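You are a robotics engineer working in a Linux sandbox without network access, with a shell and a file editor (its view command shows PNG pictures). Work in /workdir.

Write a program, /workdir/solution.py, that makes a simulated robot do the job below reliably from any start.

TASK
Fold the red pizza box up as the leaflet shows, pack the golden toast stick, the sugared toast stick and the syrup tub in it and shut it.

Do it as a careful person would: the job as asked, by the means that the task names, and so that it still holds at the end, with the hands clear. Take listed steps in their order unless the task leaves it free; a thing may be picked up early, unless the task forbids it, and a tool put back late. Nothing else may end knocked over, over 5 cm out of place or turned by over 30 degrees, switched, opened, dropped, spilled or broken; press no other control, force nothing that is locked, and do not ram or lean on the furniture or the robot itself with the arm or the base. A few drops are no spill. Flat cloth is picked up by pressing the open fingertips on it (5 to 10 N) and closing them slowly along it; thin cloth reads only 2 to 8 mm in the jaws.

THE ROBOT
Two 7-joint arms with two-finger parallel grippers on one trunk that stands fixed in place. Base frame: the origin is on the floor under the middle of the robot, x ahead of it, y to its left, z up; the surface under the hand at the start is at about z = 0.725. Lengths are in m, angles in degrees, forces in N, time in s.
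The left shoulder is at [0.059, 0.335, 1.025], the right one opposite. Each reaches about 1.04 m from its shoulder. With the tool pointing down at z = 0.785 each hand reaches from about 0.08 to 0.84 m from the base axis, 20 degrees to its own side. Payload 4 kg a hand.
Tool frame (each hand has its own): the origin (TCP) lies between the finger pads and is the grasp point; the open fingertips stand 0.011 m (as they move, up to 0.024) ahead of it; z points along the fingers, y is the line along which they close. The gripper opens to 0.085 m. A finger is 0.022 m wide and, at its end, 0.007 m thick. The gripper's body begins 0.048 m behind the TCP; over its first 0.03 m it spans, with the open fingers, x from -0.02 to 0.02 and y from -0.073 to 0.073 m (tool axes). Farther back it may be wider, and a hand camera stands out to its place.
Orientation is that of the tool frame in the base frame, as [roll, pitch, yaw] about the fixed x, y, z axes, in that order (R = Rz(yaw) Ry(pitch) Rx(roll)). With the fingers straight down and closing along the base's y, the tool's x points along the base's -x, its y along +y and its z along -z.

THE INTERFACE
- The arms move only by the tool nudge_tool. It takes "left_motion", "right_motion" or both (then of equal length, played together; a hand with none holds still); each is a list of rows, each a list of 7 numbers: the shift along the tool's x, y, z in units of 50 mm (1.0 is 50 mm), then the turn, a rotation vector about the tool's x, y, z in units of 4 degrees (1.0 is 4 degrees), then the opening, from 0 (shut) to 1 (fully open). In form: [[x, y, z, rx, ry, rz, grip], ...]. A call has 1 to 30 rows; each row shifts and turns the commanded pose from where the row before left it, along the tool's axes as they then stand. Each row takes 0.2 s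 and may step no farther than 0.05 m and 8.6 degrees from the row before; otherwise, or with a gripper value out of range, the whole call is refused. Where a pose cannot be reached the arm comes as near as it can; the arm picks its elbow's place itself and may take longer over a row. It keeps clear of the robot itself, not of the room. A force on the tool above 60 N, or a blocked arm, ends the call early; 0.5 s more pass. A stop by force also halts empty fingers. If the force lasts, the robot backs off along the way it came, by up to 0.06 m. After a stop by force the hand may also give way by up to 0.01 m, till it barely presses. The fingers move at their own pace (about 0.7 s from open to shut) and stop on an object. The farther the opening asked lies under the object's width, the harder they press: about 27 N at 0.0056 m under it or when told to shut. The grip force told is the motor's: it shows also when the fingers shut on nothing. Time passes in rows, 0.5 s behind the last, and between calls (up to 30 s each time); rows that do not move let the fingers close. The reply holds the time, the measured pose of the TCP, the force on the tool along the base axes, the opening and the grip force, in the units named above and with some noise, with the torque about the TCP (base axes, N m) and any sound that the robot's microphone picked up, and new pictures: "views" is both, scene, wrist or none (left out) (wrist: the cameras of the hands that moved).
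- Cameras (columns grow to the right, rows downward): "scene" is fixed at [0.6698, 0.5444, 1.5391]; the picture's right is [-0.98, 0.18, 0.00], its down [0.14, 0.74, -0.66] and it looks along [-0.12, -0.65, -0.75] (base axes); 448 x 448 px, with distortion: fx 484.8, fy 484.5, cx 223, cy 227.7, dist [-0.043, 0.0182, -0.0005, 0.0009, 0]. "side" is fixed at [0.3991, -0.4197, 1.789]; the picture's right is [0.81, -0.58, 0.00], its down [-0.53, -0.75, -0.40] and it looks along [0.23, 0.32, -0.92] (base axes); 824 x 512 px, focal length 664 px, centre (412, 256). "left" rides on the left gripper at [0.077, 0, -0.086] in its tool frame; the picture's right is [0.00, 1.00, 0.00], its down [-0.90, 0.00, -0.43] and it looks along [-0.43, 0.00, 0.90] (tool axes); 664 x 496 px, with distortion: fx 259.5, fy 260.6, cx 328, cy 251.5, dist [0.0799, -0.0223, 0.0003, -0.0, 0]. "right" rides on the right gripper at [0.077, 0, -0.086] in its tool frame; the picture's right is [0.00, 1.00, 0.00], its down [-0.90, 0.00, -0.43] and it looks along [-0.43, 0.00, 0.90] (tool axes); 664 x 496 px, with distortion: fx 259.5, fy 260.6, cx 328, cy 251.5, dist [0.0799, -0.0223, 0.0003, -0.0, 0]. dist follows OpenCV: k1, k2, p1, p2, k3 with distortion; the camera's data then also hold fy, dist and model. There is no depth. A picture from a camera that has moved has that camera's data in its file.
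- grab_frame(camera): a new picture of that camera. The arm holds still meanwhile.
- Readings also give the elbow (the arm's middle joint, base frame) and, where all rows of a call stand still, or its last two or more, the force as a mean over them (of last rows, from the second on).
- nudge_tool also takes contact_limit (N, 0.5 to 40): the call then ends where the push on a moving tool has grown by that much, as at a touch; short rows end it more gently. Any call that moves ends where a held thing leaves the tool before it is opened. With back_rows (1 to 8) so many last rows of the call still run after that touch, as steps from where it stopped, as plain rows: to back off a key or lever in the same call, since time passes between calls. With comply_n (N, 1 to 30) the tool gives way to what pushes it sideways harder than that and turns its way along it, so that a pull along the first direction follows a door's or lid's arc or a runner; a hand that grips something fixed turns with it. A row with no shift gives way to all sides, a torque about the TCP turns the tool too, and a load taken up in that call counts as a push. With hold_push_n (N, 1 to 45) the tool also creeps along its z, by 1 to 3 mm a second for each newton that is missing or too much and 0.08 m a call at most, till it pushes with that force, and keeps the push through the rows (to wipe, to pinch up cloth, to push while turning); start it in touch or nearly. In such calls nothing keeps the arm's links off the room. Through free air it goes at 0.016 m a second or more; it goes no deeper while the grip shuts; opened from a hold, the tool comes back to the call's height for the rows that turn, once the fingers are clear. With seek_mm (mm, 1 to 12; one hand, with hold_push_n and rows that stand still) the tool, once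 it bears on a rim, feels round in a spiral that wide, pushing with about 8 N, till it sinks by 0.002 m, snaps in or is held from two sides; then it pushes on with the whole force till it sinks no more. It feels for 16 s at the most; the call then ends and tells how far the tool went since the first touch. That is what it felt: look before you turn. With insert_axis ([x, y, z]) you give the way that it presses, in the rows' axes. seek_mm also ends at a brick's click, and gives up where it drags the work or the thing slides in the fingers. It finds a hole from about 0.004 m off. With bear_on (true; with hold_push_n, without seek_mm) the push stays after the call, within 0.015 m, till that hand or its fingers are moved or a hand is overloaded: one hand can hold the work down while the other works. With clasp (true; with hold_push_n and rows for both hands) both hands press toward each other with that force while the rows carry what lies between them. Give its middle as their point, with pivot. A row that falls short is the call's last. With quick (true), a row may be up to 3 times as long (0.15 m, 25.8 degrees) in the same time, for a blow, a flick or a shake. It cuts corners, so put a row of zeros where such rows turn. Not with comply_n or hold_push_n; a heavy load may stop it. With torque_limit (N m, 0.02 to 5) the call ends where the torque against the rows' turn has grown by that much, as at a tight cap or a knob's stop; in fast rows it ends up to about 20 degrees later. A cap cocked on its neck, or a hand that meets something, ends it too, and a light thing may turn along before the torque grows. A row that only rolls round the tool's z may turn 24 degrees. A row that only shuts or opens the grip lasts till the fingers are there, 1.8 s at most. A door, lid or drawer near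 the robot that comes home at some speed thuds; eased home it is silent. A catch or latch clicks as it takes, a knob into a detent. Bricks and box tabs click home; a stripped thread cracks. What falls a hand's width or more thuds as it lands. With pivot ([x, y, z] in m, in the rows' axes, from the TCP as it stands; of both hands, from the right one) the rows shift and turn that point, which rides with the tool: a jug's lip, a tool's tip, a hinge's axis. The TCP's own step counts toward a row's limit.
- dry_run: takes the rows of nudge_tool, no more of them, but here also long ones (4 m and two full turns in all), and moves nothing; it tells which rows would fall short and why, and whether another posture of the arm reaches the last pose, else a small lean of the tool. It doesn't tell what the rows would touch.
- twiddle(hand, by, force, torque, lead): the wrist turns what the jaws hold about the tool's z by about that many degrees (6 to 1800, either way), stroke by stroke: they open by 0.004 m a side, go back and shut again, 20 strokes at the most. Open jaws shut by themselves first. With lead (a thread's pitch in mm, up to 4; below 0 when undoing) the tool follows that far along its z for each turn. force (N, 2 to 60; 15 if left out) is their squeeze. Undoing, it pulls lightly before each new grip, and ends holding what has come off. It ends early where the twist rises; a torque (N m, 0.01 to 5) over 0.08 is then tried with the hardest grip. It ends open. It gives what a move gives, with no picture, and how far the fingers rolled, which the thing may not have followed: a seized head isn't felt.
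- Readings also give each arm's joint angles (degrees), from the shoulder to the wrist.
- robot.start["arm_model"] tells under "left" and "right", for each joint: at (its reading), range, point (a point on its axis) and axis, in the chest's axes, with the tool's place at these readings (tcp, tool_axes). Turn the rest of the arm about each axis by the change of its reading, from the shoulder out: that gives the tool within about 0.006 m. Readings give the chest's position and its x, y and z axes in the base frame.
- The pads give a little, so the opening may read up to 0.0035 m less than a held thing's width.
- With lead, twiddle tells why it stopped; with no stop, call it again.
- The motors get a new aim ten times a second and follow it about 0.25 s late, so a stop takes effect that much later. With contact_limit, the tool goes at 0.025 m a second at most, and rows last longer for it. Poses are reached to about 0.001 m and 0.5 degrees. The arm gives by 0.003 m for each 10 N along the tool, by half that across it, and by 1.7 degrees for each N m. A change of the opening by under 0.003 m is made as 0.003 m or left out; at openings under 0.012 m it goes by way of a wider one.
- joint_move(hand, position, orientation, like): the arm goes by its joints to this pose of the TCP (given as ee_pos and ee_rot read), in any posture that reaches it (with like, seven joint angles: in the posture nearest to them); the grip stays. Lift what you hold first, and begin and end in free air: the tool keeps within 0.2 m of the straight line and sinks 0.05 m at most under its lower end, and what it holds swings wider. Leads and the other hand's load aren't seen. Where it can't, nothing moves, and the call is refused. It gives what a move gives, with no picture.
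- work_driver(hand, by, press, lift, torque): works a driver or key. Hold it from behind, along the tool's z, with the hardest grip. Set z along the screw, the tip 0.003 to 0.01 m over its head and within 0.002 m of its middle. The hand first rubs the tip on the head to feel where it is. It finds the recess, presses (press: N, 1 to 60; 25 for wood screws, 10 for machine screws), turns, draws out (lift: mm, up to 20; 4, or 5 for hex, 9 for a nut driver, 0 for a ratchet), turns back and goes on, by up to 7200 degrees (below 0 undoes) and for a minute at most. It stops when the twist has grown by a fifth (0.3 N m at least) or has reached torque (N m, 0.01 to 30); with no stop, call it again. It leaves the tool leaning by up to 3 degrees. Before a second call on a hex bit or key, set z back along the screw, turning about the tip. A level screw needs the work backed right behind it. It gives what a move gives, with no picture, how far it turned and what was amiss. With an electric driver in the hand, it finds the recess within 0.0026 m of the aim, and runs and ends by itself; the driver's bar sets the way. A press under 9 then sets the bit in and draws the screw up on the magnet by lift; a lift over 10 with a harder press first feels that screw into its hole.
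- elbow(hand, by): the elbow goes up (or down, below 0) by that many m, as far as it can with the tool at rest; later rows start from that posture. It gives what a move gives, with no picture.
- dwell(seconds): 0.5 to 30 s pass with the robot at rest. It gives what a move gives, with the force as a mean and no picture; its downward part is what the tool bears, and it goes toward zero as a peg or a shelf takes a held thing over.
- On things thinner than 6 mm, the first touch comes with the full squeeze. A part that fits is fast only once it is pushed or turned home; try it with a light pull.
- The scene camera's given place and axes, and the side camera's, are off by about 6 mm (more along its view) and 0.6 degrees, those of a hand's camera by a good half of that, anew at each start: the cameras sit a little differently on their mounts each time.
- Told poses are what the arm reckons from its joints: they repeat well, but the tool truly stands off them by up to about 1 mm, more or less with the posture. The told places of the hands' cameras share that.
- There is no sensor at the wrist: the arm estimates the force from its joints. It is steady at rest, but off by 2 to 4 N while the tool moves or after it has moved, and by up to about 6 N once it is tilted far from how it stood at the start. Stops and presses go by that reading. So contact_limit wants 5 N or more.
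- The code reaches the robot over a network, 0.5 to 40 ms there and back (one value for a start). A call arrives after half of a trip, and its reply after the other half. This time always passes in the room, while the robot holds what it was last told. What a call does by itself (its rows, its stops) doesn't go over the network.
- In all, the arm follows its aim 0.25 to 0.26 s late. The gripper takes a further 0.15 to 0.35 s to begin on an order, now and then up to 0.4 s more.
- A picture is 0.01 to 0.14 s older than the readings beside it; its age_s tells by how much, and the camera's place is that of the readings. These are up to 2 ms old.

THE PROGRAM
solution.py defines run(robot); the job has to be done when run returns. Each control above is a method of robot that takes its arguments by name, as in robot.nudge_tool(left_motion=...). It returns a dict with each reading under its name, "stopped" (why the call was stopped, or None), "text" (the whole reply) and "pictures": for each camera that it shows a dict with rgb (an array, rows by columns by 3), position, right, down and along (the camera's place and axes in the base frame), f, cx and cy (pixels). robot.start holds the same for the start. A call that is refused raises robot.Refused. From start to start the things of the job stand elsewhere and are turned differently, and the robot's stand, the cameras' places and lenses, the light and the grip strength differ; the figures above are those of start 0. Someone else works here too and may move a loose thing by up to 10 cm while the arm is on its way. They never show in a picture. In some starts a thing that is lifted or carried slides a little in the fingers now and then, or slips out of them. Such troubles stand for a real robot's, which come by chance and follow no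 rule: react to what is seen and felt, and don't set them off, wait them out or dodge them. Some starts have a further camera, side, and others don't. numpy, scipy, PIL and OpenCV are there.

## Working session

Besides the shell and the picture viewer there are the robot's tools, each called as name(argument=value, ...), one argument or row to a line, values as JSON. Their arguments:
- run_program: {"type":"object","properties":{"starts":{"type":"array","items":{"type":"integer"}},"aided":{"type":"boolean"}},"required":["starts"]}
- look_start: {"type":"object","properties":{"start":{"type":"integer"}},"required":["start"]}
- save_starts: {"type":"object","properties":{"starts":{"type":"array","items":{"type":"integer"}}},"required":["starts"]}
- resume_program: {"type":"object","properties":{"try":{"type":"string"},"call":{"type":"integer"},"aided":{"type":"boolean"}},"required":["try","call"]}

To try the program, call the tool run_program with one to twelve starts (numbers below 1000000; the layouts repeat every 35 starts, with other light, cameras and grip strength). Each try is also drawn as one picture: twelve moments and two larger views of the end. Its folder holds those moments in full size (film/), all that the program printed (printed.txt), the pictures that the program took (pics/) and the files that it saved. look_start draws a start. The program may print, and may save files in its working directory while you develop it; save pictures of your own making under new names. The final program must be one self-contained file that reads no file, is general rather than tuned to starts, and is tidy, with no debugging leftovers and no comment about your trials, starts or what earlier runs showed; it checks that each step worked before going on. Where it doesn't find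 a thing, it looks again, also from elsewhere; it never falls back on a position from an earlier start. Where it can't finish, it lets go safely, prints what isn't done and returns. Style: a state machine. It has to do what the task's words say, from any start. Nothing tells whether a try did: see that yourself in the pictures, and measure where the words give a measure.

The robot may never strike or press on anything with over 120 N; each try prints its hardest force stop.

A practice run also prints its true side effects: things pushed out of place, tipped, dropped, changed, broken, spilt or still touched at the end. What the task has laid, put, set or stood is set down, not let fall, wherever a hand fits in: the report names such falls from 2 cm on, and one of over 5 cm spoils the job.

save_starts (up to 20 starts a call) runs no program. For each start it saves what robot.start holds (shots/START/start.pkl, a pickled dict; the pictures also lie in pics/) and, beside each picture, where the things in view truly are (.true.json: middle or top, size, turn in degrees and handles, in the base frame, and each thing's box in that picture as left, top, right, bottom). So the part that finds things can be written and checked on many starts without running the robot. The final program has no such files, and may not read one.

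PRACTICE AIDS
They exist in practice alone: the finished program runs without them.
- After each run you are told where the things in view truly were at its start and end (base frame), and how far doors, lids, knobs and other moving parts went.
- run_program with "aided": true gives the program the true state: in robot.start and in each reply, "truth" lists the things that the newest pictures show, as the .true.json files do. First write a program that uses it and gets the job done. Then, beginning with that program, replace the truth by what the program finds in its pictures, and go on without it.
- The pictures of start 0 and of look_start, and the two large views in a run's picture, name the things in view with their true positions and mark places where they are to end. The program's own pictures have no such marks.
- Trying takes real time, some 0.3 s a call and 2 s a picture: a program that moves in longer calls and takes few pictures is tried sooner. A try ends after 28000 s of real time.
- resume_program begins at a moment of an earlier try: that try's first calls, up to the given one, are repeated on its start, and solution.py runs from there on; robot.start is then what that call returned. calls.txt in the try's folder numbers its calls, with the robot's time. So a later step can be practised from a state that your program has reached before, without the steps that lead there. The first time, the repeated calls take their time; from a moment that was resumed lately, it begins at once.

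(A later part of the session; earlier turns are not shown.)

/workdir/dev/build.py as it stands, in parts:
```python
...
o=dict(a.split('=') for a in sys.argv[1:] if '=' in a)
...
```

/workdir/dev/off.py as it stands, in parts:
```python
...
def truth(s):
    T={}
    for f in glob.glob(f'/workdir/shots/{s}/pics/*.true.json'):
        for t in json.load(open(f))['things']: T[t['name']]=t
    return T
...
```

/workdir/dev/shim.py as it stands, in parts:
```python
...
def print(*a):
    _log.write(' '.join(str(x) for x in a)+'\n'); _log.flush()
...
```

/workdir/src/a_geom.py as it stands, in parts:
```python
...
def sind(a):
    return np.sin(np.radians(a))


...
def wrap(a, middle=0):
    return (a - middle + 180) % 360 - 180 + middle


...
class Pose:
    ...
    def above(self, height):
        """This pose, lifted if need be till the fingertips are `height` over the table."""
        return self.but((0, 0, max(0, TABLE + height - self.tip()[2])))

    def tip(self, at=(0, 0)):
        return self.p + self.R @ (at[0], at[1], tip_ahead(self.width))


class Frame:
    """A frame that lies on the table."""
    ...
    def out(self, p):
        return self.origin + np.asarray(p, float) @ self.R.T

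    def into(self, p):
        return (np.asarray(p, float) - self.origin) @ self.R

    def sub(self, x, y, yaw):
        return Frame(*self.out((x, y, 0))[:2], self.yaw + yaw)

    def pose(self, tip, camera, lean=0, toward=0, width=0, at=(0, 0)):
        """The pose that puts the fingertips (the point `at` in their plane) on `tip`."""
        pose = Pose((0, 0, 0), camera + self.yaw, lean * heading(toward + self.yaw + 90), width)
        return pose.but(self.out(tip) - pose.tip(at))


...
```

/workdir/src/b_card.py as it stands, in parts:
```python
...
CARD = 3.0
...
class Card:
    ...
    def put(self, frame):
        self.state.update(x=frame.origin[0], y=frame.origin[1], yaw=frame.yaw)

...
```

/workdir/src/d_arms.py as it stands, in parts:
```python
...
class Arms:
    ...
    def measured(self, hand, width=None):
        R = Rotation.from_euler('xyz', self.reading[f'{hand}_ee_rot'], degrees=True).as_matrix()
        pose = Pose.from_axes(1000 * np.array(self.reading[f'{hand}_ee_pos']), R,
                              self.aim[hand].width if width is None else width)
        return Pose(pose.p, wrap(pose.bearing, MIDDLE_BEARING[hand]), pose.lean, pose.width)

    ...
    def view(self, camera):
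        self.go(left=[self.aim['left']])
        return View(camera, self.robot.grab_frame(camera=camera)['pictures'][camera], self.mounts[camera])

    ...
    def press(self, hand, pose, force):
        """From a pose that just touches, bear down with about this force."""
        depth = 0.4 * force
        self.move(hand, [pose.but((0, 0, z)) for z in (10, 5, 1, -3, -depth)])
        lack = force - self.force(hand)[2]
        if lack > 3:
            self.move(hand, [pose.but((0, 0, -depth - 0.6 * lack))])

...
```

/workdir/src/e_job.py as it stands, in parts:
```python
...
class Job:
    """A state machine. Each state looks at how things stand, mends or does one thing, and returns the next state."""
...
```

```bash
cd /workdir; cat dev/build.py dev/shim.py dev/off.py dev/sheet.py; cat dev/log.sh
```

```text
#!/usr/bin/env python3
"""build.py final | build.py [stop=state] [resume=run:call]"""
import sys,glob
o=dict(a.split('=') for a in sys.argv[1:] if '=' in a)
src=''.join(open(f).read() for f in sorted(glob.glob('/workdir/src/*.py')))
if 'final' not in sys.argv:
    blob,n=None,0
    if 'resume' in o:
        r,n=o['resume'].split(':'); n=int(n); blob=open(glob.glob(f'/workdir/runs/{r}*/job_{n:03d}.pkl')[0],'rb').read()
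    src+=open('/workdir/dev/shim.py').read()+f"\nSTOP_AT={o.get('stop')!r}\nRESUME_N={n}\nRESUME={blob!r}\n"
compile(src,'s','exec'); open('/workdir/solution.py','w').write(src)


# ======================= dev shim (not part of the final program)
import builtins, pickle, itertools, traceback, time, os
from scipy.spatial import cKDTree
np.set_printoptions(precision=1, suppress=True, linewidth=200)
_log = open('log.txt', 'w')
def print(*a):
    _log.write(' '.join(str(x) for x in a)+'\n'); _log.flush()
def _boxes(w):
    g=w/85; t=tip_ahead(w); w=w/2; k=63+10*g
    B=[(-11,11,w,w+7,t-12,t),(-11,11,w,w+14,t-40,t-12),(-19,19,w+3,w+24,t-55,t-36),(-19,19,10,(w+24+k)/2,-45,t-50),(-19,19,10,k,-72,-42)]
    B+= [(a,b,-d,-c,e,f) for a,b,c,d,e,f in B]
    B+=[(-20,20,-38,38,-80,-48),(-40,40,-40,40,-260,-80),(-50,50,-50,50,-350,-260),(-60,-35,-23,23,-125,-85),(60,100,-20,20,-118,-82),(35,85,-46,46,-165,-128)]
    return B
_C={}
def _cl(w):
    w=round(w/8.5)*8.5
    if w not in _C:
        P=[]
        for a,b,c,d,e,f in _boxes(w):
            G=np.array(list(itertools.product(*[np.linspace(u,v,max(2,int((v-u)/8)+2)) for u,v in((a,b),(c,d),(e,f))])))
            G=G[(G[:,0]==a)|(G[:,0]==b)|(G[:,1]==c)|(G[:,1]==d)|(G[:,2]==e)|(G[:,2]==f)]
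            if (a,b,c,d) in((-40,40,-40,40),(-50,50,-50,50)): G[:,:2]*=(b/np.maximum(np.hypot(G[:,0],G[:,1]),b))[:,None]
            P.append(G)
        P=np.vstack(P); _C[w]=(P,cKDTree(P))
    return _C[w]
def _gap(a,b):
    if np.linalg.norm(a.p-b.p)>300: return 99,None,None
    A,T=_cl(a.width); B,_=_cl(b.width)
    d,i=T.query((B@b.R.T+b.p-a.p)@a.R,distance_upper_bound=30); j=d.argmin()
    return (round(d[j]),A[i[j]].round(),B[j].round()) if np.isfinite(d[j]) else (30,None,None)
_AB={'front wall':'FW','wall top':'WT','inner wall':'IW','back wall':'BW','lid':'L','flap':'LF','left side':'LS','right side':'RS','left wing':'LW','right wing':'RW','left front ear':'LFE','right front ear':'RFE','left back ear':'LBE','right back ear':'RBE'}
class _Proxy:
    def __init__(s, r, n0=0): s.r=r; s.start=r.start; s.Refused=r.Refused; s.n=n0; s.T={}; s.job=None; s.note(r.start)
    def note(s, res):
        s.fresh={}
        for t in res.get('truth') or []:
            n=t['name'].replace('red pizza box','').strip().replace('lid wing','wing').replace('lid flap','flap') or 'box'; s.T[n]=s.fresh[n]=t
    def __getattr__(s, name):
        def call(**kw):
            res=getattr(s.r,name)(**kw); s.n+=1; s.note(res); s.last=res
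            extra=[l for l in res['text'].split('\n') if l and not l.startswith(('t:','left_','right_','chest','left joints','right joints','hardest','stops so'))]
            if extra and name!='grab_frame': print('   !!',s.n,extra)
            return res
        return call
    def tline(s, only=None):
        T=s.fresh; out=[]
        if 'box' in T: t=T['box']; out.append('%.0f %.0f %.0f'%(t['centre'][0]*1000,t['centre'][1]*1000,t['yaw']%360)+(' tilt %s'%t['tilt'] if t['tilt'] else ''))
        return ' '.join(out+[f"{a}={T[n]['now']:.0f}" for n,a in _AB.items() if n in T and 'now' in T[n] and abs(T[n]['now'])>0.6])
_rows=Arms.rows_through
def _rows2(self,*a):
    path=_rows(self,*a); n=min(30,len(path)-1)
    g=min((_gap(*path[i]) for i in sorted({*range(1,n+1,3),n})),key=lambda v:v[0])
    if g[0]<16: print('   GAP',self.robot.n+1,*g)
    return path
Arms.rows_through=_rows2
_go=Arms.go
def _go2(self,left=(),right=(),**kw):
    import sys
    fr=sys._getframe(1); names=[]
    while fr and len(names)<2:
        if fr.f_code.co_name not in('move','_go2','_view2'): names.append(fr.f_code.co_name)
        fr=fr.f_back
    try: _go(self,left,right,**kw)
    finally:
        P=self.robot; F=P.job.card.frame; o=[]
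        for h,w in zip(HANDS,(left,right)):
            if len(w):
                m=self.measured(h); q=np.round(self.reading[h+'_joint angles']).astype(int); ez=self.reading[h+'_elbow'][2]
                o.append(f"{h[0]} {F.into(m.tip()).round(0)} e{((m.p-self.aim[h].p)@F.R).round(0)} F{(self.force(h)@F.R).round(0)} w{self.opening(h):.0f}/{self.squeeze(h):.0f}"+(f' ELBOW {ez} {q}' if ez<1.12 else f' Q {q}' if abs(q[6])>165 or abs(q[5])>108 or abs(q[4])>160 else ''))
        if names[0]!='view': print(f" [{P.n}] {self.reading['t']:.0f}s {'<'.join(names)}",' | '.join(o).replace('. ',' ').replace('.]',']'),'||',P.tline())
Arms.go=_go2
_view=Arms.view
def _view2(self,camera):
    v=_view(self,camera); P=self.robot
    v.tag=P.n
    pickle.dump((dict(P.job.card.state),P.fresh,{k:m.copy() for k,m in self.mounts.items()}),open(f'view_{P.n:03d}_{camera}.pkl','wb'))
    return v
Arms.view=_view2
_measure=Card.measure
def _measure2(self,view,folds):
    t0=time.process_time(); ok=_measure(self,view,folds); T=_P.fresh; s=self.state; e=''
    if 'box' in T:
        t=T['box']; e='err %.1f %.1f %.1f'%(s['x']-t['centre'][0]*1000,s['y']-t['centre'][1]*1000,wrap(s['yaw']-t['yaw']))
    print(f"  SEE {view.tag} {view.name} {'ok' if ok else 'BAD'} {tuple(map(int,self.agreement(view)))} at {s['x']:.0f} {s['y']:.0f} {s['yaw']%360:.1f}",e,' '.join(f"{_AB[n]}={s[n]:.0f}"+(f"({T[n]['now']:.0f})" if n in T else '') for n in folds),'%.1fs'%(time.process_time()-t0))
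    return ok
Card.measure=_measure2
_find=Food.find
def _find2(self,view,area,halves):
    ok=_find(self,view,area,halves); t=_P.fresh.get(self.name); e=''
    if ok and t: e='err %.1f %.1f %.1f z %.0f'%(*(self.frame.origin[:2]-np.array(t['centre'][:2])*1000),wrap(2*(self.frame.yaw-t['yaw']))/2,t['centre'][2]*1000-725)
    print(f"  FOOD {view.tag} {self.name} {halves} {ok} c={self.contrast:.2f} floor {self.floor}",self.frame.origin[:2] if ok else '',e)
    return ok
Food.find=_find2
def _run_states(self):
    while self.state:
        name=self.state.__name__
        print(f'== {name} @ {_P.n} t={self.arms.reading["t"]:.0f}', {k:m.round(1).tolist() for k,m in self.arms.mounts.items()} if name=='fold_sides' and not self.attempts['folding the left side'] else '')
        fr=lambda f: f and (*f.origin[:2],f.yaw)
        pickle.dump(dict(state=name,card=dict(self.card.state),slate=fr(self.slate),work=fr(self.work_place),attempts=dict(self.attempts),mounts=self.arms.mounts,clicks=self.arms.clicks,
            aim={h:(p.p,p.bearing,p.lean,p.width) for h,p in self.arms.aim.items()},food=[(fr(f.frame),f.floor,f.packed) for f in self.food],model=_P.start['arm_model']),open(f'job_{_P.n:03d}.pkl','wb'))
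        if name==STOP_AT: return
        one=self.state
        def once():
            self.next=one(); return None
        once.__name__=name
        self.next=None; self.state=once; depth=sum(self.attempts.values())
        try: self.state=one; self.state=one()
        except Snag as snag:
            print(f'SNAG {name}: {snag}'); self.attempt('getting past snags',12); self.let_go()
Job.run=_run_states
def run(robot):
    global _P
    _P=_Proxy(robot, RESUME_N)
    try:
        d=pickle.loads(RESUME) if RESUME else None
        if d: _P.start=dict(robot.start,arm_model=d['model'])
        job=_P.job=Job(_P)
        if d:
            fr=lambda t: t and Frame(*t)
            job.state=getattr(job,d['state']); job.card.state.update(d['card']); job.slate=fr(d['slate']); job.work_place=fr(d['work']); job.attempts.update(d['attempts'])
            job.arms.mounts=d['mounts']; job.arms.clicks=d['clicks']; job.arms.aim={h:Pose(*a) for h,a in d['aim'].items()}
            for f,(a,b,c) in zip(job.food,d['food']): f.frame,f.floor,f.packed=fr(a),b,c
        try: job.run(); print('DONE' if not job.state else 'STOPPED AT', job.state and job.state.__name__)
        except (Trouble, robot.Refused) as t:
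            print('TROUBLE',t); job.let_go(); print(job.undone())
    except Exception: print(traceback.format_exc())
    builtins.print(open('log.txt').read().strip().split('\n')[-1])
import sys,glob,json,pickle,time,os
src=''.join(open(f).read() for f in sorted(glob.glob('/workdir/src/*.py')))
exec(compile(src,'solution','exec'))
np.set_printoptions(precision=2,suppress=True,linewidth=170)
def truth(s):
    T={}
    for f in glob.glob(f'/workdir/shots/{s}/pics/*.true.json'):
        for t in json.load(open(f))['things']: T[t['name']]=t
    return T
def shot(s): return pickle.load(open(f'/workdir/shots/{s}/start.pkl','rb'))
def pic(path):
    p=json.load(open(path+'.json')); p['rgb']=cv2.imread(path+'.png')[...,::-1]; return p
def draw(card,view,k=2,reach=2):
    im=cv2.resize(view.rgb[...,::-1].astype(np.uint8),None,fx=k,fy=k,interpolation=cv2.INTER_CUBIC)
    s=card.observe(view,reach)
    if s:
        px=view.project(card.locate(s['names'],s['flat']))
        for p,f,h in zip(px,s['found'],s['hidden']):
            cv2.circle(im,tuple(((p+.5)*k*16-8).astype(int)),int(12*k),(0,255,0) if f else (255,255,0) if h else (255,0,0),-1,cv2.LINE_AA,4)
    return im
import sys,glob,cv2,numpy as np,os
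# usage: sheet.py pattern [cols] [width] [run]
run=sys.argv[4] if len(sys.argv)>4 else sorted(glob.glob('/workdir/runs/*'))[-1]
fs=[]
for pat in sys.argv[1].split(','): fs+=sorted(glob.glob(f'{run}/{pat}'))
fs=[f for f in fs if f.endswith('.png') and not os.path.basename(f).startswith('000_')]
cols=int(sys.argv[2]) if len(sys.argv)>2 else 3; w=int(sys.argv[3]) if len(sys.argv)>3 else 600; h=w*3//4
ims=[]
for f in fs:
    im=cv2.imread(f); k=min(w/im.shape[1],h/im.shape[0]); im=cv2.resize(im,None,fx=k,fy=k,interpolation=cv2.INTER_AREA if k<1 else cv2.INTER_CUBIC)
    c=np.zeros((h,w,3),np.uint8); c[:im.shape[0],:im.shape[1]]=im[:h,:w]
    cv2.putText(c,os.path.basename(f)[:-4],(5,18),0,0.55,(255,255,0),2); ims.append(c)
while len(ims)%cols: ims.append(np.zeros((h,w,3),np.uint8))
cv2.imwrite('/workdir/tmp/a.jpg',np.vstack([np.hstack(ims[i:i+cols]) for i in range(0,len(ims),cols)]),[1,90])
print(run,len(fs))
#!/bin/bash
cat $(ls -d /workdir/runs/* | tail -1)/log.txt | sed 's/; the commanded pose \(now lies\|is now\).*//; s/box \[/[/; s/, 0.72.\]/]/; s/tilt 0//; s/  */ /g; s/\[ /[/g' | if [ "$1" = q ]; then cat; else sed 's/ q \[.*//'; fi | cut -c1-220
```

```bash
cd /workdir; cat dev/ops.py
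```

```text
def ang(b, n):
    for t in b.last.get('truth') or []:
        if t['name'] == 'red pizza box ' + n: return t['now']
OTHER = {'left': 'right', 'right': 'left'}

def edge(H, r, z, lean=0):
    """Shut fingers, camera outward, their inward side at r from the hinge."""
    return H.pose((r, 0, z), 0, lean, 0, 0, (-11, 0, 0))

def push_of(b, h, H): return (np.array(b.last[h+'_force']) @ H.R)[0]

def pry(b, h, H, w, top=50, tag=None):
    o = OTHER[h]; rest = b.cmd[o]
    P = lambda r, z: edge(H, r, z)
    b.go(**{h: [P(w+8, z) for z in (30, 8, 4, 1, -1.5)]}, quiet=True)
    r = w - 12
    brace = rest.but(H.R[:, 0]*np.clip(0.75*(9 + push_of(b, o, H)), 0, 12))
    for _ in range(3):
        b.go(**{h: [P(r, -1)], o: [brace]}, step=5)
        f = push_of(b, h, H)
        if f > 13.5: break
        r -= (15.5 - f)*0.9
    shift = H.into(b.F.out(b.tip(h, (-11, 0, 0))))[0] + 2 - w
    H = H.sub(shift, 0, 0); r -= shift
    print('    shift', round(shift, 1), 'r', round(r, 1))
    b.go(**{h: [P(r*cosd(a), r*sind(a)) for a in np.linspace(0, top, 9)]}); b.state('pried', tag)
    t = H.into(b.F.out(b.tip(h, (-11, 0, 0))))
    shift = t[0] - np.sqrt((w-2)**2 - t[2]**2); print('    shift', round(shift, 1))
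    H = H.sub(shift, 0, 0)
    b.go(**{h: [P(w+7, r*sind(top)-4)], o: [rest]}, step=10, quiet=True); b.state('sprung', tag)
    return H

def overfold(b, h, H, w, A, tag=None, dbg=False):
    P = lambda r, z: edge(H, r, z)
    def arc(a):
        if a <= 90: return P((w-5)*cosd(a)+1.5*sind(a), w*sind(a)-13)
        return edge(H, (w-13)*cosd(a)+1.5*sind(a), 1.5+(w-13)*sind(a)-1.5*cosd(a), np.interp(a, [100, 150], [0, 8]))
    b.go(**{h: [P(w+5, 3), P(w-3, 3)]}, step=20, quiet=True)
    b.go(**{h: [arc(a) for a in np.linspace(20, A, 14)]}); b.state(A, tag)
    b.r.dwell(seconds=4)
    b.go(**{h: [b.cmd[h]]}); b.state('waited', tag)
    b.go(**{h: [arc(a) for a in np.linspace(A, 85, 5)]+[P(12, w-12), P(14, 80)]}, quiet=True); b.state('released', tag)

def ear(b, h, s, t, cam=180, E=155, lean=0, toward=0):
    F = b.F
    P = lambda x, y, z: F.pose((x*s, y*t, z), cam, lean, toward)
    def at(e, z=14, r=42):
        d = np.array([-sind(e), cosd(e)]); n = np.array([cosd(e), sind(e)])
        return P(*(np.array([79, 78.5]) + r*d + (1.5 + 11*abs(n[0]) + 6.5*abs(n[1]))*n), z)
    b.go(**{h: [P(118, 80, 85), P(118, 80, 14)]}, quiet=True)
    b.go(**{h: [at(e, r=35) for e in (-45, -30)]+[at(e) for e in np.arange(-15, E+1, 10)]}); b.state('ear', 'LS RS LFE RFE LBE RBE')
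    b.r.dwell(seconds=3)
    b.go(**{h: [at(e) for e in np.arange(E, 69, -15)]+[at(60), at(60, 85)]}, quiet=True); b.state('released', 'LS RS LFE RFE LBE RBE')

def hold(b, h, x, y, cam, lean, toward, z=-13, g=0):
    b.go(**{h: [b.F.pose((x, y, k), cam, lean, toward, g) for k in (75, 16, 11, 7, 3, -3, z)]})

def up(b, h, dz=80):
    b.go(**{h: [b.cmd[h].but((0, 0, 12)), b.cmd[h].but((0, 0, dz))]}, quiet=True)

def side(b, s, dbg=False):
    F = b.F
    H = F.sub(76.5*s, 5, 90-90*s)
    b.go(left=[F.pose((0, -170, 110), -90, 30, -90)], quiet=True)
    b.go(right=[edge(H, 59, 90)], quiet=True)
    hold(b, 'left', -45*s, -10, -90, 30, -90)
    tag = 'LS LFE LBE' if s < 0 else 'RS RFE RBE'
    H = pry(b, 'right', H, 51, tag=tag)
    H = b.true_frame().sub(76.5*s, 5, 90-90*s)
    overfold(b, 'right', H, 51, 152, tag, dbg=dbg)
    up(b, 'left')

def carry(b, goal, s=-1):
    F = b.F
    P = lambda F, z, g: F.pose((80*s, 15, z), -90, g=g)
    b.go(right=[P(F, 80, 0.6), P(F, 25, 0.6), P(F, 25, 0), P(F, 25, 0)]); b.state('gripped', 'LS')
    b.go(right=[P(goal, 25, 0)], step=25, turn=5); b.state('carried', 'LS')
    b.go(right=[P(goal, 25, 0.6), P(goal, 25, 0.6), P(goal, 90, 0.6)]); b.state('let go', 'LS')

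FT = 'FW WT IW LS RS LFE RFE'
def raise_front(b, dbg=False):
    F = b.F
    H = F.sub(0, -137, -90)
    b.go(left=[edge(H, 59, 90)], quiet=True)
    hold(b, 'right', 0, 30, 90, 20, 90, -10)
    H = pry(b, 'left', H, 51, top=60, tag=FT)
    H = F.sub(0, -81.5, -90)
    P = lambda r, z: edge(H, r, z)
    b.go(left=[P(113, 3), P(103, 3)], step=20, quiet=True)
    def arc(a): return P(np.interp(a, [10, 70, 105], [99, 98, 90])*cosd(a), np.interp(a, [10, 70, 105], [104, 102, 100])*sind(a)-12)
    if dbg:
        for a in np.arange(15, 106, 15): b.go(left=[arc(a-7.5), arc(a)]); b.state(a, FT)
    else: b.go(left=[arc(a) for a in np.arange(7.5, 106, 7.5)]); b.state('up', FT)
    b.go(left=[arc(90), arc(75), P(70, 90), P(75, 130)], quiet=True); b.state('released', FT)

def roll(b, goal, x=42):
    F = b.F; g = 0.5
    def inner(y, z, lean, g=g, side=0): return F.pose((x, y, z), 0, np.hypot(lean, side), np.degrees(np.arctan2(-lean, side)), g, (0, -g*42.5, 0))
    def on(f, u, r=36):
        a = np.array([f, f+u/4, f+u]); l = np.array([51.5, 7, r])
        return -81.5 - l@cosd(a) - 1.5*sind(a[2]), 1.5 + l@sind(a) - 1.5*cosd(a[2])
    b.go(left=[inner(-185, 130, 20), inner(-185, 70, 20)], quiet=True)
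    path = [inner(*on(f, u), 20) for f, u in ((45, 35), (60, 35), (75, 35), (90, 40), (92, 55), (92, 70), (92, 85))]
    b.go(left=path); b.state('over', FT)
    for y, z, lean in ((-42, 51, 18), (-45, 41, 15), (-50, 32, 11), (-57, 25, 6), (-65, 20, 2)):
        w = (y + 84)/cosd(lean)
        b.go(left=[inner(y, z, lean, w/85, 15*(1-lean/18))]*2); b.state('', FT)
    P = lambda z, g: F.pose((x, -78, z), 0, 15, 0, g)
    b.go(left=[P(17, 0)]*6); b.state('pinched', FT)
    Q = lambda z, y=-76: F.pose((-52, y, z), 90, 22, 160)
    up(b, 'right', 70)
    b.go(right=[Q(80, 0), Q(80), Q(66)], step=30)
    z = 58; clicks = 0
    def act(tag, **kw):
        nonlocal clicks
        b.go(**kw); b.state(tag, FT); clicks += b.last['text'].count('click')
    for want in (20, 34, 40, 45):
        f = b.force('right')[2]
        if clicks >= 2: break
        z -= max(0, want-f)*0.5 if z < 58 else 12
        act(z, right=[Q(z)], step=4)
        if want > 30 and clicks < 2:
            act('drag', left=[P(k, 0) for k in (13, 9, 5, 1, -3)])
            if clicks < 2: act('ease', left=[P(17, .16)]*3)
            if clicks < 2: act('pinch', left=[P(17, 0)]*3)
    b.go(left=[P(17, 0)]*3)
    b.go(right=[Q(70), Q(100, 30)]); b.state('lifted', FT)
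    if clicks < 2: raise Abort()
    F = goal; b.go(left=[P(18, 0)], step=25, turn=5); b.state('carried', FT)
    b.go(left=[P(18, .4)]*3+[P(100, .4)]); b.state('free', FT)

def wing(b, s, A=168):
    F = b.F
    H = F.sub(71.5*s, 205, 90-90*s)
    cam = 90+90*s; to = -90 if s > 0 else -65
    b.go(left=[F.pose((0, 60, 130), cam, 30, to)], quiet=True)
    b.go(right=[edge(H, 52, 110)], quiet=True)
    hold(b, 'left', -40*s, 192, cam, 30, to, -20)
    tag = 'LLW RLW L BW LF'
    H = pry(b, 'right', H, 43.5, tag=tag)
    H = b.true_frame().sub(71.5*s, 205, 90-90*s)
    overfold(b, 'right', H, 43.5, A, tag)
    up(b, 'left')

def flap(b, A=100):
    F = b.F
    H = F.sub(0, 286, 90)
    b.go(left=[F.pose((0, 100, 130), 180, 30, -75)], quiet=True)
    b.go(right=[edge(H, 52, 110)], quiet=True)
    hold(b, 'left', 0, 170, 180, 30, -75, -20)
    tag = 'LLW RLW L BW LF'
    H = pry(b, 'right', H, 42, tag=tag)
    H = b.true_frame().sub(0, 286, 90)
    overfold(b, 'right', H, 42, A, tag)
    up(b, 'left')


LT = 'BW L LF LLW RLW WT'
def raise_back(b):
    F = b.F
    def P(a, g=0, dz=0): return F.pose((70, 81.5+165*cosd(a)-16*sind(a), 1.5+165*sind(a)+16*cosd(a)+dz), 90, g=g, lean=np.interp(a, [0, 90], [0, 10]), toward=0)
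    b.go(left=[F.pose((-20, -10, 130), 180, 25, -110)], right=[P(0, .4, 80)], quiet=True)
    hold(b, 'left', -20, -10, 180, 25, -110, -8)
    b.go(right=[P(0, .4)]+[P(0)]*4); b.state('gripped', LT)
    for a in ((5, 10), (15, 20), (30, 40), (50, 60, 70), (80, 88, 92)):
        b.go(right=[P(k) for k in a], step=25); b.state(a[-1], LT)
    b.r.dwell(seconds=4)
    b.go(right=[P(k) for k in (80, 70, 60, 52)]); b.state('back', LT)
    b.go(right=[P(52, .4)]*3+[P(52, .4, 80)]); b.state('released', LT)
    up(b, 'left', 120)

def shut(b):
    F = b.F; lam = 32
    U = lambda y, z, l=lam: F.pose((0, y, z), 180, l, 90, 1, (0, -46, 0))
    S = lambda y, z, l: F.pose((0, y, z), -90, l, -90, 0, (-11, 0, 0))
    def behind(a):
        l = np.interp(a, [45, 90], [8, lam]); u = max(a, 90-l)
        return U(81.5+207*cosd(a)-22*cosd(u)+5, 207*sind(a)-22*sind(u), l)
    b.go(left=[S(-95, 110, 35), S(-95, 42, 35), S(-84, 42, 35)], right=[U(300, 220, 8), U(300, 80, 8)], step=30); b.state('ready', LT)
    for aa in ((28, 35, 45), (55, 65, 75), (85, 92)):
        b.go(right=[behind(a) for a in aa], step=25); b.state(aa[-1], LT)
    def on(e, r, l=lam): return U(81.5-r*cosd(e)+np.interp(e, [30, 90], [2, 8])*sind(e), 53+r*sind(e)+2*cosd(e), l)
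    for e, r in ((85, 100), (75, 72), (62, 66), (50, 67), (42, 68), (34, 69), (27, 70), (20, 71)):
        b.go(right=[on(e, r)], step=12); b.state(e, LT)
    b.go(left=[S(-115, 45, 35), S(-112, 66, 0)], step=25); b.state('front', LT)
    for y, z in ((-98, 66), (-90, 62), (-82, 59), (-74, 58), (-68, 58)):
        b.go(left=[S(y, z, 0)]); b.state(y, LT)
    for e in (15, 10, 6):
        b.go(right=[on(e, 76, lam-(20-e)*.8)]); b.state(e, LT)
    b.go(left=[S(-110, 62, 0)]); b.state('away', LT)
    for e in (0, -5):
        b.go(right=[on(e, 76, 18)]); b.state(e, LT)
    b.r.dwell(seconds=4)
    b.go(right=[b.cmd['right'].but(F.R @ (0, 10, 30)), b.cmd['right'].but(F.R @ (0, 30, 130))], step=10); b.state('free', LT)
    b.r.dwell(seconds=10)
    b.snap('right'); b.state()
```

```bash
cd /workdir; for s in 1 28; do echo "--- $s"; sed 's/  */ /g; s/\[ /[/g' runs/043_start$s/log.txt | grep -v "rise<\|station<" | cut -c1-200 | head -70; done
```

```text
--- 1
== survey @ 0 t=0 
== calibrate @ 6 t=3 
 SEE 11 right ok (204, 37) at 498 -13 50.8 err 4.2 -0.4 0.8 0.2s
 SEE 15 right ok (203, 39) at 493 -7 51.2 err -0.7 5.7 1.2 0.2s
 [16] 22s press<slide r [1 107 3] e[1 -0 5] F[-2 0 14] w86/1 || 494 -13 50
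 !! 18 ['stopped in row 5 (right hand): the held thing left the tool; the commanded pose is now the measured one']
 [19] 34s slide<ready r [-182 -159 2] e[-1 2 5] F[-3 4 12] w86/2 || 522 -188 82 LBE=1
 !! 20 ['stopped in row 3 (right hand): the held thing left the tool; the commanded pose is now the measured one']
 SEE 24 right BAD (32, 188) at 518 -131 175.7 err -5.1 57.3 92.7 0.2s
 SEE 24 right BAD (51, 181) at 342 -135 244.7 err -181.3 53.0 161.7 0.2s
 SEE 28 right BAD (33, 244) at 498 -158 182.5 err -25.3 30.3 99.5 0.1s
 SEE 28 right BAD (49, 252) at 431 -166 249.1 err -92.4 22.2 166.1 0.1s
 SEE 32 right BAD (21, 282) at 484 -148 187.8 err -39.4 39.8 104.8 0.1s
 SEE 32 right BAD (69, 207) at 379 -148 247.7 err -143.9 39.9 164.7 0.1s
 SEE 36 right BAD (14, 289) at 495 -116 181.8 err -27.6 72.2 98.8 0.1s
 SEE 36 right BAD (53, 170) at 434 -170 250.7 err -88.9 18.2 167.7 0.1s
TROUBLE the box is not to be found
 [37] 60s let_go<run l [72 -292 202] e[-0 0 0] F[-2 0 0] w85/0 | r [-29 101 300] e[0 0 -1] F[-2 -1 -0] w85/0 || 523 -188 83 LBE=1
['folding the box', 'packing the golden toast stick', 'packing the sugared toast stick', 'packing the syrup tub', 'shutting the box']
--- 28
== survey @ 0 t=0 
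== calibrate @ 6 t=3 
 SEE 10 right ok (204, 24) at 704 -313 175.0 err 3.8 4.3 0.0 0.2s
 SEE 14 right ok (167, 71) at 702 -313 175.0 err 1.6 4.0 0.0 0.2s
 [15] 18s press<slide r [-0 107 2] e[-0 -0 5] F[3 -1 10] w86/1 || 700 -317 175
 [16] 19s press<slide r [-1 107 2] e[-1 -0 7] F[4 -1 13] w86/1 || 700 -317 175
 [17] 22s slide<ready r [187 54 -0] e[-6 1 5] F[-3 1 10] w87/1 || 552 -256 179
 SEE 21 right BAD (24, 217) at 506 -250 179.6 err -42.3 4.7 0.6 0.1s
 SEE 21 right ok (169, 19) at 551 -251 179.4 err 3.1 4.1 0.4 0.1s
 SEE 25 right ok (184, 55) at 546 -251 179.7 err -2.3 4.4 0.7 0.2s
 [26] 35s press<slide r [-1 107 2] e[-1 -0 5] F[3 -3 14] w86/0 || 548 -255 179
 [27] 36s slide<ready r [36 99 2] e[-4 0 4] F[-4 -0 10] w86/3 || 528 -249 179
 SEE 31 right ok (188, 38) at 529 -245 179.2 err 3.0 4.5 0.2 0.2s
 SEE 35 right ok (172, 66) at 524 -244 179.3 err -2.4 4.8 0.3 0.1s
 [36] 49s press<slide r [-0 107 2] e[-0 0 5] F[2 -0 14] w86/1 || 526 -249 179
 [37] 50s slide<ready r [12 105 2] e[-5 0 4] F[-5 -0 11] w86/1 || 519 -247 179
 SEE 41 right ok (183, 31) at 520 -243 179.5 err 3.4 4.2 0.5 0.1s
== fold_sides @ 50 t=72 {'left': [0.3, -3.6, 6.0, 0.1, -0.2, 0.1], 'right': [0.5, 1.6, -2.6, 0.1, -0.1, -0.2], 'scene': [0.0, 0.0, 0.0, 0.0, 0.0, 0.0]}
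 SEE 54 right ok (202, 2) at 518 -247 179.4 err 1.2 0.2 0.4 LS=1(0) RS=-0(0) 0.8s
 SEE 58 right ok (191, 76) at 519 -248 179.4 err 2.0 -0.7 0.4 0.2s
 [59] 88s press<pin l [44 -10 9] e[-1 -0 12] F[5 -4 14] w0/15 || 518 -248 179
 [60] 89s press<pin l [43 -9 9] e[-2 1 19] F[6 -7 24] w0/15 || 519 -249 179
 SEE 62 right ok (191, 76) at 520 -249 179.3 err 1.4 -0.4 0.3 0.2s
 [63] 92s pry<crease r [-145 6 0] e[1 1 2] F[3 0 6] w0/18 || 519 -249 179
 [64] 93s pry<crease l [45 -10 9] e[1 2 20] F[8 -7 25] w0/16 | r [-136 7 0] e[-8 2 1] F[-16 -1 2] w0/15 || 518 -250 179
 [65] 95s pry<crease r [-116 7 39] e[-7 2 5] F[-10 -0 9] w0/15 || 518 -250 179 LS=53
 [66] 97s pry<crease l [45 -9 9] e[-1 2 20] F[6 -5 23] w0/15 | r [-146 5 28] e[1 0 -2] F[1 -2 1] w0/18 || 518 -250 179 LS=23
 [67] 98s pry<crease r [-147 6 98] e[0 1 -2] F[-2 -2 1] w0/18 || 518 -250 179 LS=23
 SEE 69 right ok (186, 75) at 519 -251 178.8 err 1.4 -0.8 -0.2 LS=23(23) 0.5s
 [70] 101s overfold<crease r [-135 5 1] e[1 0 -2] F[0 -2 1] w0/18 || 518 -250 179 LS=23
 [72] 110s overfold<crease r [-58 6 24] e[-3 1 4] F[-3 -2 9] w0/15 || 518 -250 179 LS=142 LFE=-15 LBE=-15
 [73] 113s overfold<crease r [-101 6 78] e[0 1 -2] F[-1 0 2] w0/18 || 518 -250 179 LS=82
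== fold_sides @ 73 t=113 
 SEE 77 right ok (236, 1) at 519 -250 178.8 err 0.9 0.0 -0.2 LS=83(82) RS=-0(0) 0.9s
 SEE 82 right ok (185, 2) at 519 -250 178.8 err 0.7 0.4 -0.2 0.2s
 [83] 134s press<pin l [-47 -10 9] e[-2 0 12] F[4 -4 16] w0/15 || 519 -251 179 LS=79
 [84] 135s press<pin l [-47 -9 9] e[-2 1 19] F[6 -7 23] w0/15 || 519 -251 179 LS=79
 SEE 86 right ok (183, 5) at 520 -251 178.7 err 0.8 0.0 -0.3 0.2s
 [87] 138s pry<crease r [147 5 0] e[1 0 2] F[2 1 12] w0/20 || 519 -251 179 LS=79
 [88] 139s pry<crease l [-46 -10 9] e[-12 1 19] F[-7 0 17] w0/16 | r [139 5 0] e[11 -0 1] F[19 -2 17] w0/15 || 519 -251 179 LS=79
 [89] 142s pry<crease r [111 6 29] e[1 1 -3] F[1 -1 2] w0/20 || 526 -252 180 LS=79 RS=5
 [90] 143s pry<crease l [-45 -10 9] e[-1 1 19] F[6 -7 21] w0/15 | r [151 6 25] e[1 1 -2] F[-2 -1 0] w0/20 || 527 -252 180 LS=79 RS=5
 [91] 144s pry<crease r [152 5 98] e[1 0 -2] F[0 -1 2] w0/20 || 527 -253 180 LS=79 RS=5
 SEE 93 right ok (184, 2) at 528 -252 179.8 err 0.8 0.6 -0.2 RS=5(5) 0.5s
== fold_sides @ 93 t=146 
 SEE 98 right ok (233, 1) at 528 -252 179.8 err 0.7 -0.5 -0.2 LS=79(79) RS=4(5) 0.8s
 SEE 102 right ok (168, 34) at 528 -253 179.8 err 0.6 -0.7 -0.2 0.2s
 [103] 165s press<slide r [1 108 2] e[1 1 5] F[4 1 17] w86/1 || 527 -252 180 LS=79 RS=5
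 [104] 166s slide<ready r [18 99 2] e[-4 3 4] F[-3 0 13] w86/2 || 517 -245 179 LS=79 RS=5
 SEE 108 right ok (227, 2) at 516 -244 179.5 err 0.6 -0.1 0.5 LS=79(79) RS=4(5) 0.9s
 SEE 113 right ok (186, 1) at 515 -244 179.5 err 0.1 0.4 0.5 0.2s
 [114] 185s press<pin l [-48 -9 9] e[-3 1 12] F[2 -1 14] w0/15 || 515 -245 179 LS=78 RS=5
 [115] 186s press<pin l [-48 -9 9] e[-3 1 20] F[5 -5 23] w0/15 || 516 -246 179 LS=78 RS=5
 SEE 117 right ok (185, 3) at 516 -245 179.4 err 0.5 0.7 0.4 0.2s
 [118] 188s pry<crease r [147 6 -0] e[1 1 1] F[-1 -1 13] w0/20 || 516 -246 179 LS=78 RS=5
 [119] 190s pry<crease l [-47 -10 9] e[-12 1 19] F[-8 2 19] w0/15 | r [139 5 -0] e[11 0 1] F[18 -1 16] w0/15 || 516 -246 179 LS=78 RS=5
 [120] 192s pry<crease r [114 6 29] e[4 1 -3] F[5 -0 4] w0/16 || 519 -246 180 LS=78 RS=56
 [121] 194s pry<crease l [-47 -11 9] e[-3 1 20] F[5 -4 23] w0/15 | r [151 5 26] e[1 0 -2] F[-1 -1 1] w0/21 || 519 -246 180 LS=78 RS=25
 [122] 195s pry<crease r [151 6 97] e[1 1 -3] F[1 -0 0] w0/20 || 519 -246 180 LS=78 RS=25
 SEE 124 right ok (181, 3) at 520 -246 180.2 err 1.0 -0.2 0.2 RS=25(25) 0.5s
 [125] 198s overfold<crease r [136 6 -0] e[1 1 -3] F[0 -1 1] w0/21 || 519 -247 180 LS=78 RS=25
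 [127] 207s overfold<crease r [58 6 19] e[4 1 0] F[8 1 12] w0/15 || 521 -248 180 LS=78 RS=147 RFE=-28 RBE=-28
 [128] 209s overfold<crease r [102 6 77] e[1 1 -3] F[-1 -1 1] w0/20 || 521 -248 180 LS=78 RS=85 RFE=-12 RBE=-12
== fold_sides @ 128 t=209 
 SEE 133 right ok (196, 22) at 521 -247 180.6 err 1.5 -0.2 0.6 LS=79(78) RS=85(85) 0.9s
== fold_ears @ 133 t=221 
STOPPED AT fold_ears
```

View /workdir/start0/pics/000_side.png

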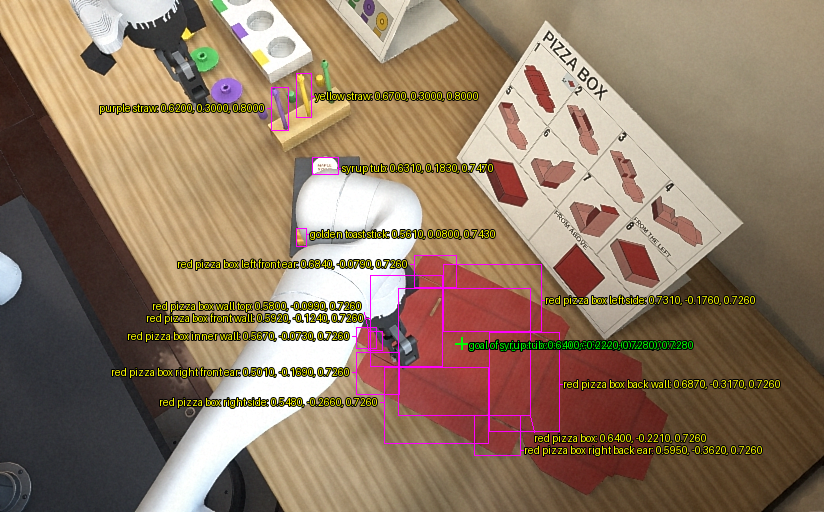

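```bash
cd /workdir; python3 - <<'E'
import re
s=open('dev/build.py').read()
s=s.replace("compile(src,'s','exec')","if 'extra' in o: src+=open(o['extra']).read()\ncompile(src,'s','exec')")
open('dev/build.py','w').write(s)
E
cat > dev/x_slide.py <<'E'

def _true():
    t=_P.T['box']; return Frame(t['centre'][0]*1000,t['centre'][1]*1000,t['yaw']%360)
def _exp(self):
    arms=self.arms
    arms.view('scene'); self.card.put(_true())
    sign=1
    for width,force,step,spin,lean,y0 in ((85,14,20,5,0,107),(85,4,20,5,0,107),(85,26,20,5,0,107),(85,14,5,1.5,0,107),(85,14,20,5,20,107),(85,14,20,5,0,40),(40,14,20,5,0,107),(0,14,20,5,0,68),(0,14,20,5,25,68)):
        for move in ((0,60,0),(60,0,0),(0,0,30)):
            here=_true(); self.card.put(here)
            cam=min((90,-90),key=lambda c:abs(wrap(here.yaw+c-30)))
            on=lambda f,z: f.pose((0,y0,z),cam,lean,cam+180,width=width)
            arms.move('right',[arms.aim['right'].above(30),on(here,30)])
            arms.press('right',on(here,CARD+9*sind(lean)),force)
            z=here.into(arms.aim['right'].tip())[2]
            a=arms.measured('right'); h0=_true()
            m=np.array(move)*sign
            goal=here.sub(0,y0,0).sub(m[0],m[1],m[2]).sub(0,-y0,0)
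            arms.move('right',[on(goal,z)],step=step,spin=spin)
            b=arms.measured('right'); h1=_true()
            print('RES',(width,force,step,lean,y0),m,'hand',(here.into(b.tip())-here.into(a.tip()))[:2],round(b.bearing-a.bearing),'card',h0.into(h1.out((0,y0,0)))[:2]-(0,y0),round(wrap(h1.yaw-h0.yaw)),'F',arms.force('right')@here.R,'T',np.round(np.array(arms.reading['right_ft_torque'])@here.R*10,1))
        sign=-sign
Job.survey=_exp
E
python3 dev/build.py extra=dev/x_slide.py; python3 - <<'E'
import sys; sys.argv=['x']
exec(open('/workdir/dev/off.py').read())
for s in range(35):
    T=truth(s); b=T['red pizza box']; print(s,[round(v*1000) for v in b['centre'][:2]],round(b['yaw']%360),end=' | ')
E
```

```text
0 [640, -221] 206 | 1 [494, -13] 50 | 2 [667, -121] 147 | 3 [534, -13] 68 | 4 [510, -131] 217 | 5 [655, -326] 81 | 6 [552, -169] 74 | 7 [570, -150] 143 | 8 [648, -164] 168 | 9 [613, -119] 203 | 10 [588, -243] 198 | 11 [562, -142] 174 | 12 [618, -195] 155 | 13 [665, -90] 177 | 14 [634, -205] 188 | 15 [663, -115] 159 | 16 [574, -139] 116 | 17 [614, -132] 98 | 18 [514, -193] 208 | 19 [569, -145] 144 | 20 [580, -239] 128 | 21 [499, -97] 118 | 22 [661, -177] 158 | 23 [622, -107] 217 | 24 [560, -150] 91 | 25 [529, -72] 75 | 26 [563, -149] 183 | 27 [562, -105] 77 | 28 [700, -317] 175 | 29 [573, -261] 118 | 30 [544, -133] 215 | 31 [661, -166] 185 | 32 [525, -84] 66 | 33 [561, -149] 157 | 34 [505, -13] 99 | 
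```

run_program(
  starts=[26],
  aided=true,
)

```text
start 26: the program ran to its end; ended at 124 s after 91 calls; force stops 0; side effects: toast box is still touched; picture: runs/044_start26/film.png
truly, at the start (base frame, m): red pizza box middle [0.563, -0.149, 0.726], turned -177.0 degrees; golden toast stick middle [0.529, 0.118, 0.743], turned -84.0 degrees; red pizza box inside top [0.563, -0.151, 0.728], turned -177.0 degrees; sugared toast stick middle [0.589, 0.12, 0.743], turned -93.0 degrees; syrup tub middle [0.654, 0.122, 0.747], turned -88.0 degrees; purple straw middle [0.62, 0.3, 0.8], turned 0.0 degrees; yellow straw middle [0.67, 0.3, 0.8], turned 0.0 degrees; red pizza box back wall middle [0.567, -0.257, 0.726], turned to -0.0 degrees (shut 90.0, open 0.0); red pizza box left back ear middle [0.669, -0.252, 0.726], turned to 0.0 degrees (shut 90.0, open 0.0); green straw middle [0.72, 0.3, 0.8], turned 0.0 degrees; red pizza box lid middle [0.572, -0.358, 0.726], turned to 0.0 degrees (shut 90.0, open 0.0); red pizza box right back ear middle [0.465, -0.261, 0.726], turned to 0.0 degrees (shut 90.0, open 0.0); purple straw cap middle [0.605, 0.37, 0.735], turned -90.0 degrees; straw holder middle [0.67, 0.3, 0.741], turned 0.0 degrees; red pizza box left lid wing middle [0.664, -0.358, 0.726], turned to 0.0 degrees (shut 90.0, open 0.0); red pizza box left side middle [0.665, -0.145, 0.726], turned to -0.0 degrees (shut 90.0, open 0.0)
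truly, at the end (base frame, m): red pizza box middle [0.554, -0.224, 0.726], turned -177.0 degrees; golden toast stick middle [0.529, 0.118, 0.743], turned -84.0 degrees; red pizza box inside top [0.554, -0.226, 0.728], turned -177.0 degrees; sugared toast stick middle [0.589, 0.12, 0.743], turned -93.0 degrees; syrup tub middle [0.654, 0.122, 0.747], turned -88.0 degrees; red pizza box back wall middle [0.56, -0.331, 0.726], turned to 0.1 degrees (shut 90.0, open 0.0); red pizza box left back ear middle [0.662, -0.325, 0.727], turned to 0.5 degrees (shut 90.0, open 0.0); red pizza box right back ear middle [0.458, -0.336, 0.727], turned to 0.6 degrees (shut 90.0, open 0.0); red pizza box left side middle [0.656, -0.219, 0.727], turned to 0.4 degrees (shut 90.0, open 0.0); red pizza box right side middle [0.452, -0.23, 0.727], turned to 0.4 degrees (shut 90.0, open 0.0); red pizza box lid middle [0.565, -0.433, 0.727], turned to -0.1 degrees (shut 90.0, open 0.0); red pizza box left lid wing middle [0.657, -0.431, 0.727], turned to 0.7 degrees (shut 90.0, open 0.0); red pizza box right lid wing middle [0.474, -0.441, 0.727], turned to 0.9 degrees (shut 90.0, open 0.0); red pizza box front wall middle [0.548, -0.117, 0.727], turned to 0.0 degrees (shut 90.0, open 0.0); purple straw middle [0.62, 0.3, 0.8], turned 0.0 degrees; red pizza box left front ear middle [0.65, -0.111, 0.727], turned to 0.3 degrees (shut 90.0, open 0.0)
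truly, parts that move: red pizza box back wall turns from 90 (shut) to 0 (open) degrees: -0 at the start, -0 to 0.1 on the way, 0.1 at the end; red pizza box left back ear turns from 90 (shut) to 0 (open) degrees: 0 at the start, 0 to 0.8 on the way, 0.5 at the end; red pizza box lid turns from 90 (shut) to 0 (open) degrees: 0 at the start, -0.1 to 0.2 on the way, -0.1 at the end; red pizza box right back ear turns from 90 (shut) to 0 (open) degrees: 0 at the start, 0 to 1 on the way, 0.6 at the end; red pizza box left lid wing turns from 90 (shut) to 0 (open) degrees: 0 at the start, 0 to 0.7 on the way, 0.7 at the end; red pizza box left side turns from 90 (shut) to 0 (open) degrees: -0 at the start, -0 to 0.4 on the way, 0.4 at the end; red pizza box right lid wing turns from 90 (shut) to 0 (open) degrees: 0 at the start, 0 to 0.9 on the way, 0.9 at the end; red pizza box right side turns from 90 (shut) to 0 (open) degrees: -0 at the start, -0 to 0.6 on the way, 0.4 at the end
DONE None
```

```bash
cd /workdir; sed 's/  */ /g; s/\[ /[/g' runs/044_start26/log.txt | grep "RES\|!!" | cut -c1-200
```

```text
RES (85, 14, 20, 0, 107) [0 60 0] hand [-2.8 56.9] 0 card [-3.7 44.3] 0 F [-3.4 -3.1 10.7] T [-2.6 -3.7 2. ]
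RES (85, 14, 20, 0, 107) [60 0 0] hand [55.2 -0. ] 0 card [32.9 -0.6] -1 F [-4.6 -0.7 10.8] T [-0.8 1. 0.6]
RES (85, 14, 20, 0, 107) [0 0 30] hand [-2.2 0.5] 29 card [0. 1.] 0 F [-1.1 0.9 10.4] T [-2.7 -1.3 -1.1]
RES (85, 4, 20, 0, 107) [0 -60 0] hand [0.8 -59.1] 0 card [0.9 -25. ] -2 F [-0.8 2.8 4.2] T [-4. -3.6 1.5]
RES (85, 4, 20, 0, 107) [-60 0 0] hand [-59.6 0. ] 0 card [-22.7 -0.1] 2 F [0.4 1.7 2.3] T [-1.7 -1.5 0.6]
RES (85, 4, 20, 0, 107) [0 0 -30] hand [0. 0.2] -30 card [0.9 0. ] -1 F [0.3 2.2 3.7] T [-0.8 -1. 0.2]
RES (85, 26, 20, 0, 107) [0 60 0] hand [-3.7 52.4] 0 card [-6.1 45.1] 1 F [-2.3 -8.8 19.4] T [-0. -6.2 0.5]
RES (85, 26, 20, 0, 107) [60 0 0] hand [50.7 -0.5] 0 card [30. -0.] 0 F [-10.3 0.3 19.1] T [-1.9 -0.3 0.1]
RES (85, 26, 20, 0, 107) [0 0 30] hand [-2.4 -1.8] 29 card [-0.8 0.9] 1 F [0.9 -2.5 22.2] T [-0.5 -2.3 -4.3]
RES (85, 14, 5, 0, 107) [0 -60 0] hand [-1.9 -57.5] 0 card [-2.6 -49.9] 0 F [-0.6 4.2 9.9] T [-1.4 -1.3 0.7]
RES (85, 14, 5, 0, 107) [-60 0 0] hand [-58.2 0.1] 0 card [-43. -0.9] 1 F [4.2 0.3 10.6] T [0.2 -2.6 1.5]
RES (85, 14, 5, 0, 107) [0 0 -30] hand [-2.1 -1.2] -29 card [-1. 0.1] 0 F [-1.8 0.2 9.8] T [-1.1 -0.5 2.8]
RES (85, 14, 20, 20, 107) [0 60 0] hand [-1.3 55. ] 0 card [-3.8 42.3] 0 F [-0.3 -4. 11.3] T [0.4 -0.7 0.2]
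RES (85, 14, 20, 20, 107) [60 0 0] hand [56.4 0.2] 0 card [36.7 0.2] -3 F [-3.7 -0. 8.7] T [-1.8 1.6 2. ]
RES (85, 14, 20, 20, 107) [0 0 30] hand [-0.4 -0.9] 29 card [-1.6 3.9] 3 F [2. -0.1 12.9] T [1.6 0.4 -0.4]
RES (85, 14, 20, 0, 40) [0 -60 0] hand [-1.5 -57.1] 0 card [-1.8 -35. ] 0 F [1.1 5.9 9.3] T [-4.7 1.6 1.3]
RES (85, 14, 20, 0, 40) [-60 0 0] hand [-58.2 -0. ] 0 card [-36. 0.9] 0 F [4.3 1.2 10.9] T [-2.1 -4.3 0.6]
RES (85, 14, 20, 0, 40) [0 0 -30] hand [-2.3 -1.3] -30 card [-0. 0.] 0 F [-1.8 0.1 7. ] T [-2.7 -1.9 2.5]
RES (40, 14, 20, 0, 107) [0 60 0] hand [-1.1 56.6] 0 card [-1.7 41. ] 1 F [0.1 -2.4 10. ] T [-2.6 -2.6 0.7]
RES (40, 14, 20, 0, 107) [60 0 0] hand [55.5 -0.5] 0 card [23.9 -0.6] -1 F [-4.4 -0.6 7.7] T [-2.3 -1.1 1. ]
RES (40, 14, 20, 0, 107) [0 0 30] hand [-0.6 -2.7] 30 card [1. -0.1] 0 F [0.7 -1.9 13.5] T [-3.9 -2.1 -2.1]
 !! 73 ['stopped in row 3 (right hand): the held thing left the tool; the commanded pose is now the measured one']
RES (0, 14, 20, 0, 68) [0 -60 0] hand [-3.2 -57.9] 0 card [-2.9 -35.9] 0 F [-1.9 5.5 11.1] T [-3.8 -2.6 1. ]
RES (0, 14, 20, 0, 68) [-60 0 0] hand [-58.7 -0.9] 0 card [-37.2 -0.1] 1 F [3.6 0.5 11.4] T [-1.2 -3.1 -0.4]
RES (0, 14, 20, 0, 68) [0 0 -30] hand [-2.8 0.3] -30 card [0. 0.] 0 F [-0.1 0.5 9.8] T [-0.5 0.9 1.3]
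RES (0, 14, 20, 25, 68) [0 60 0] hand [-1.9 54.7] 0 card [-1.5 35.2] 0 F [-0.9 -5.4 11.3] T [-0.2 -0.6 0.2]
RES (0, 14, 20, 25, 68) [60 0 0] hand [54.2 0.6] 0 card [37.2 -0.5] -1 F [-6.2 1.7 11.6] T [-1.5 0.3 0.6]
RES (0, 14, 20, 25, 68) [0 0 30] hand [1.3 1.1] 30 card [-1. 0.1] 0 F [4.5 2. 12.8] T [0.7 -0.4 0.4]
```

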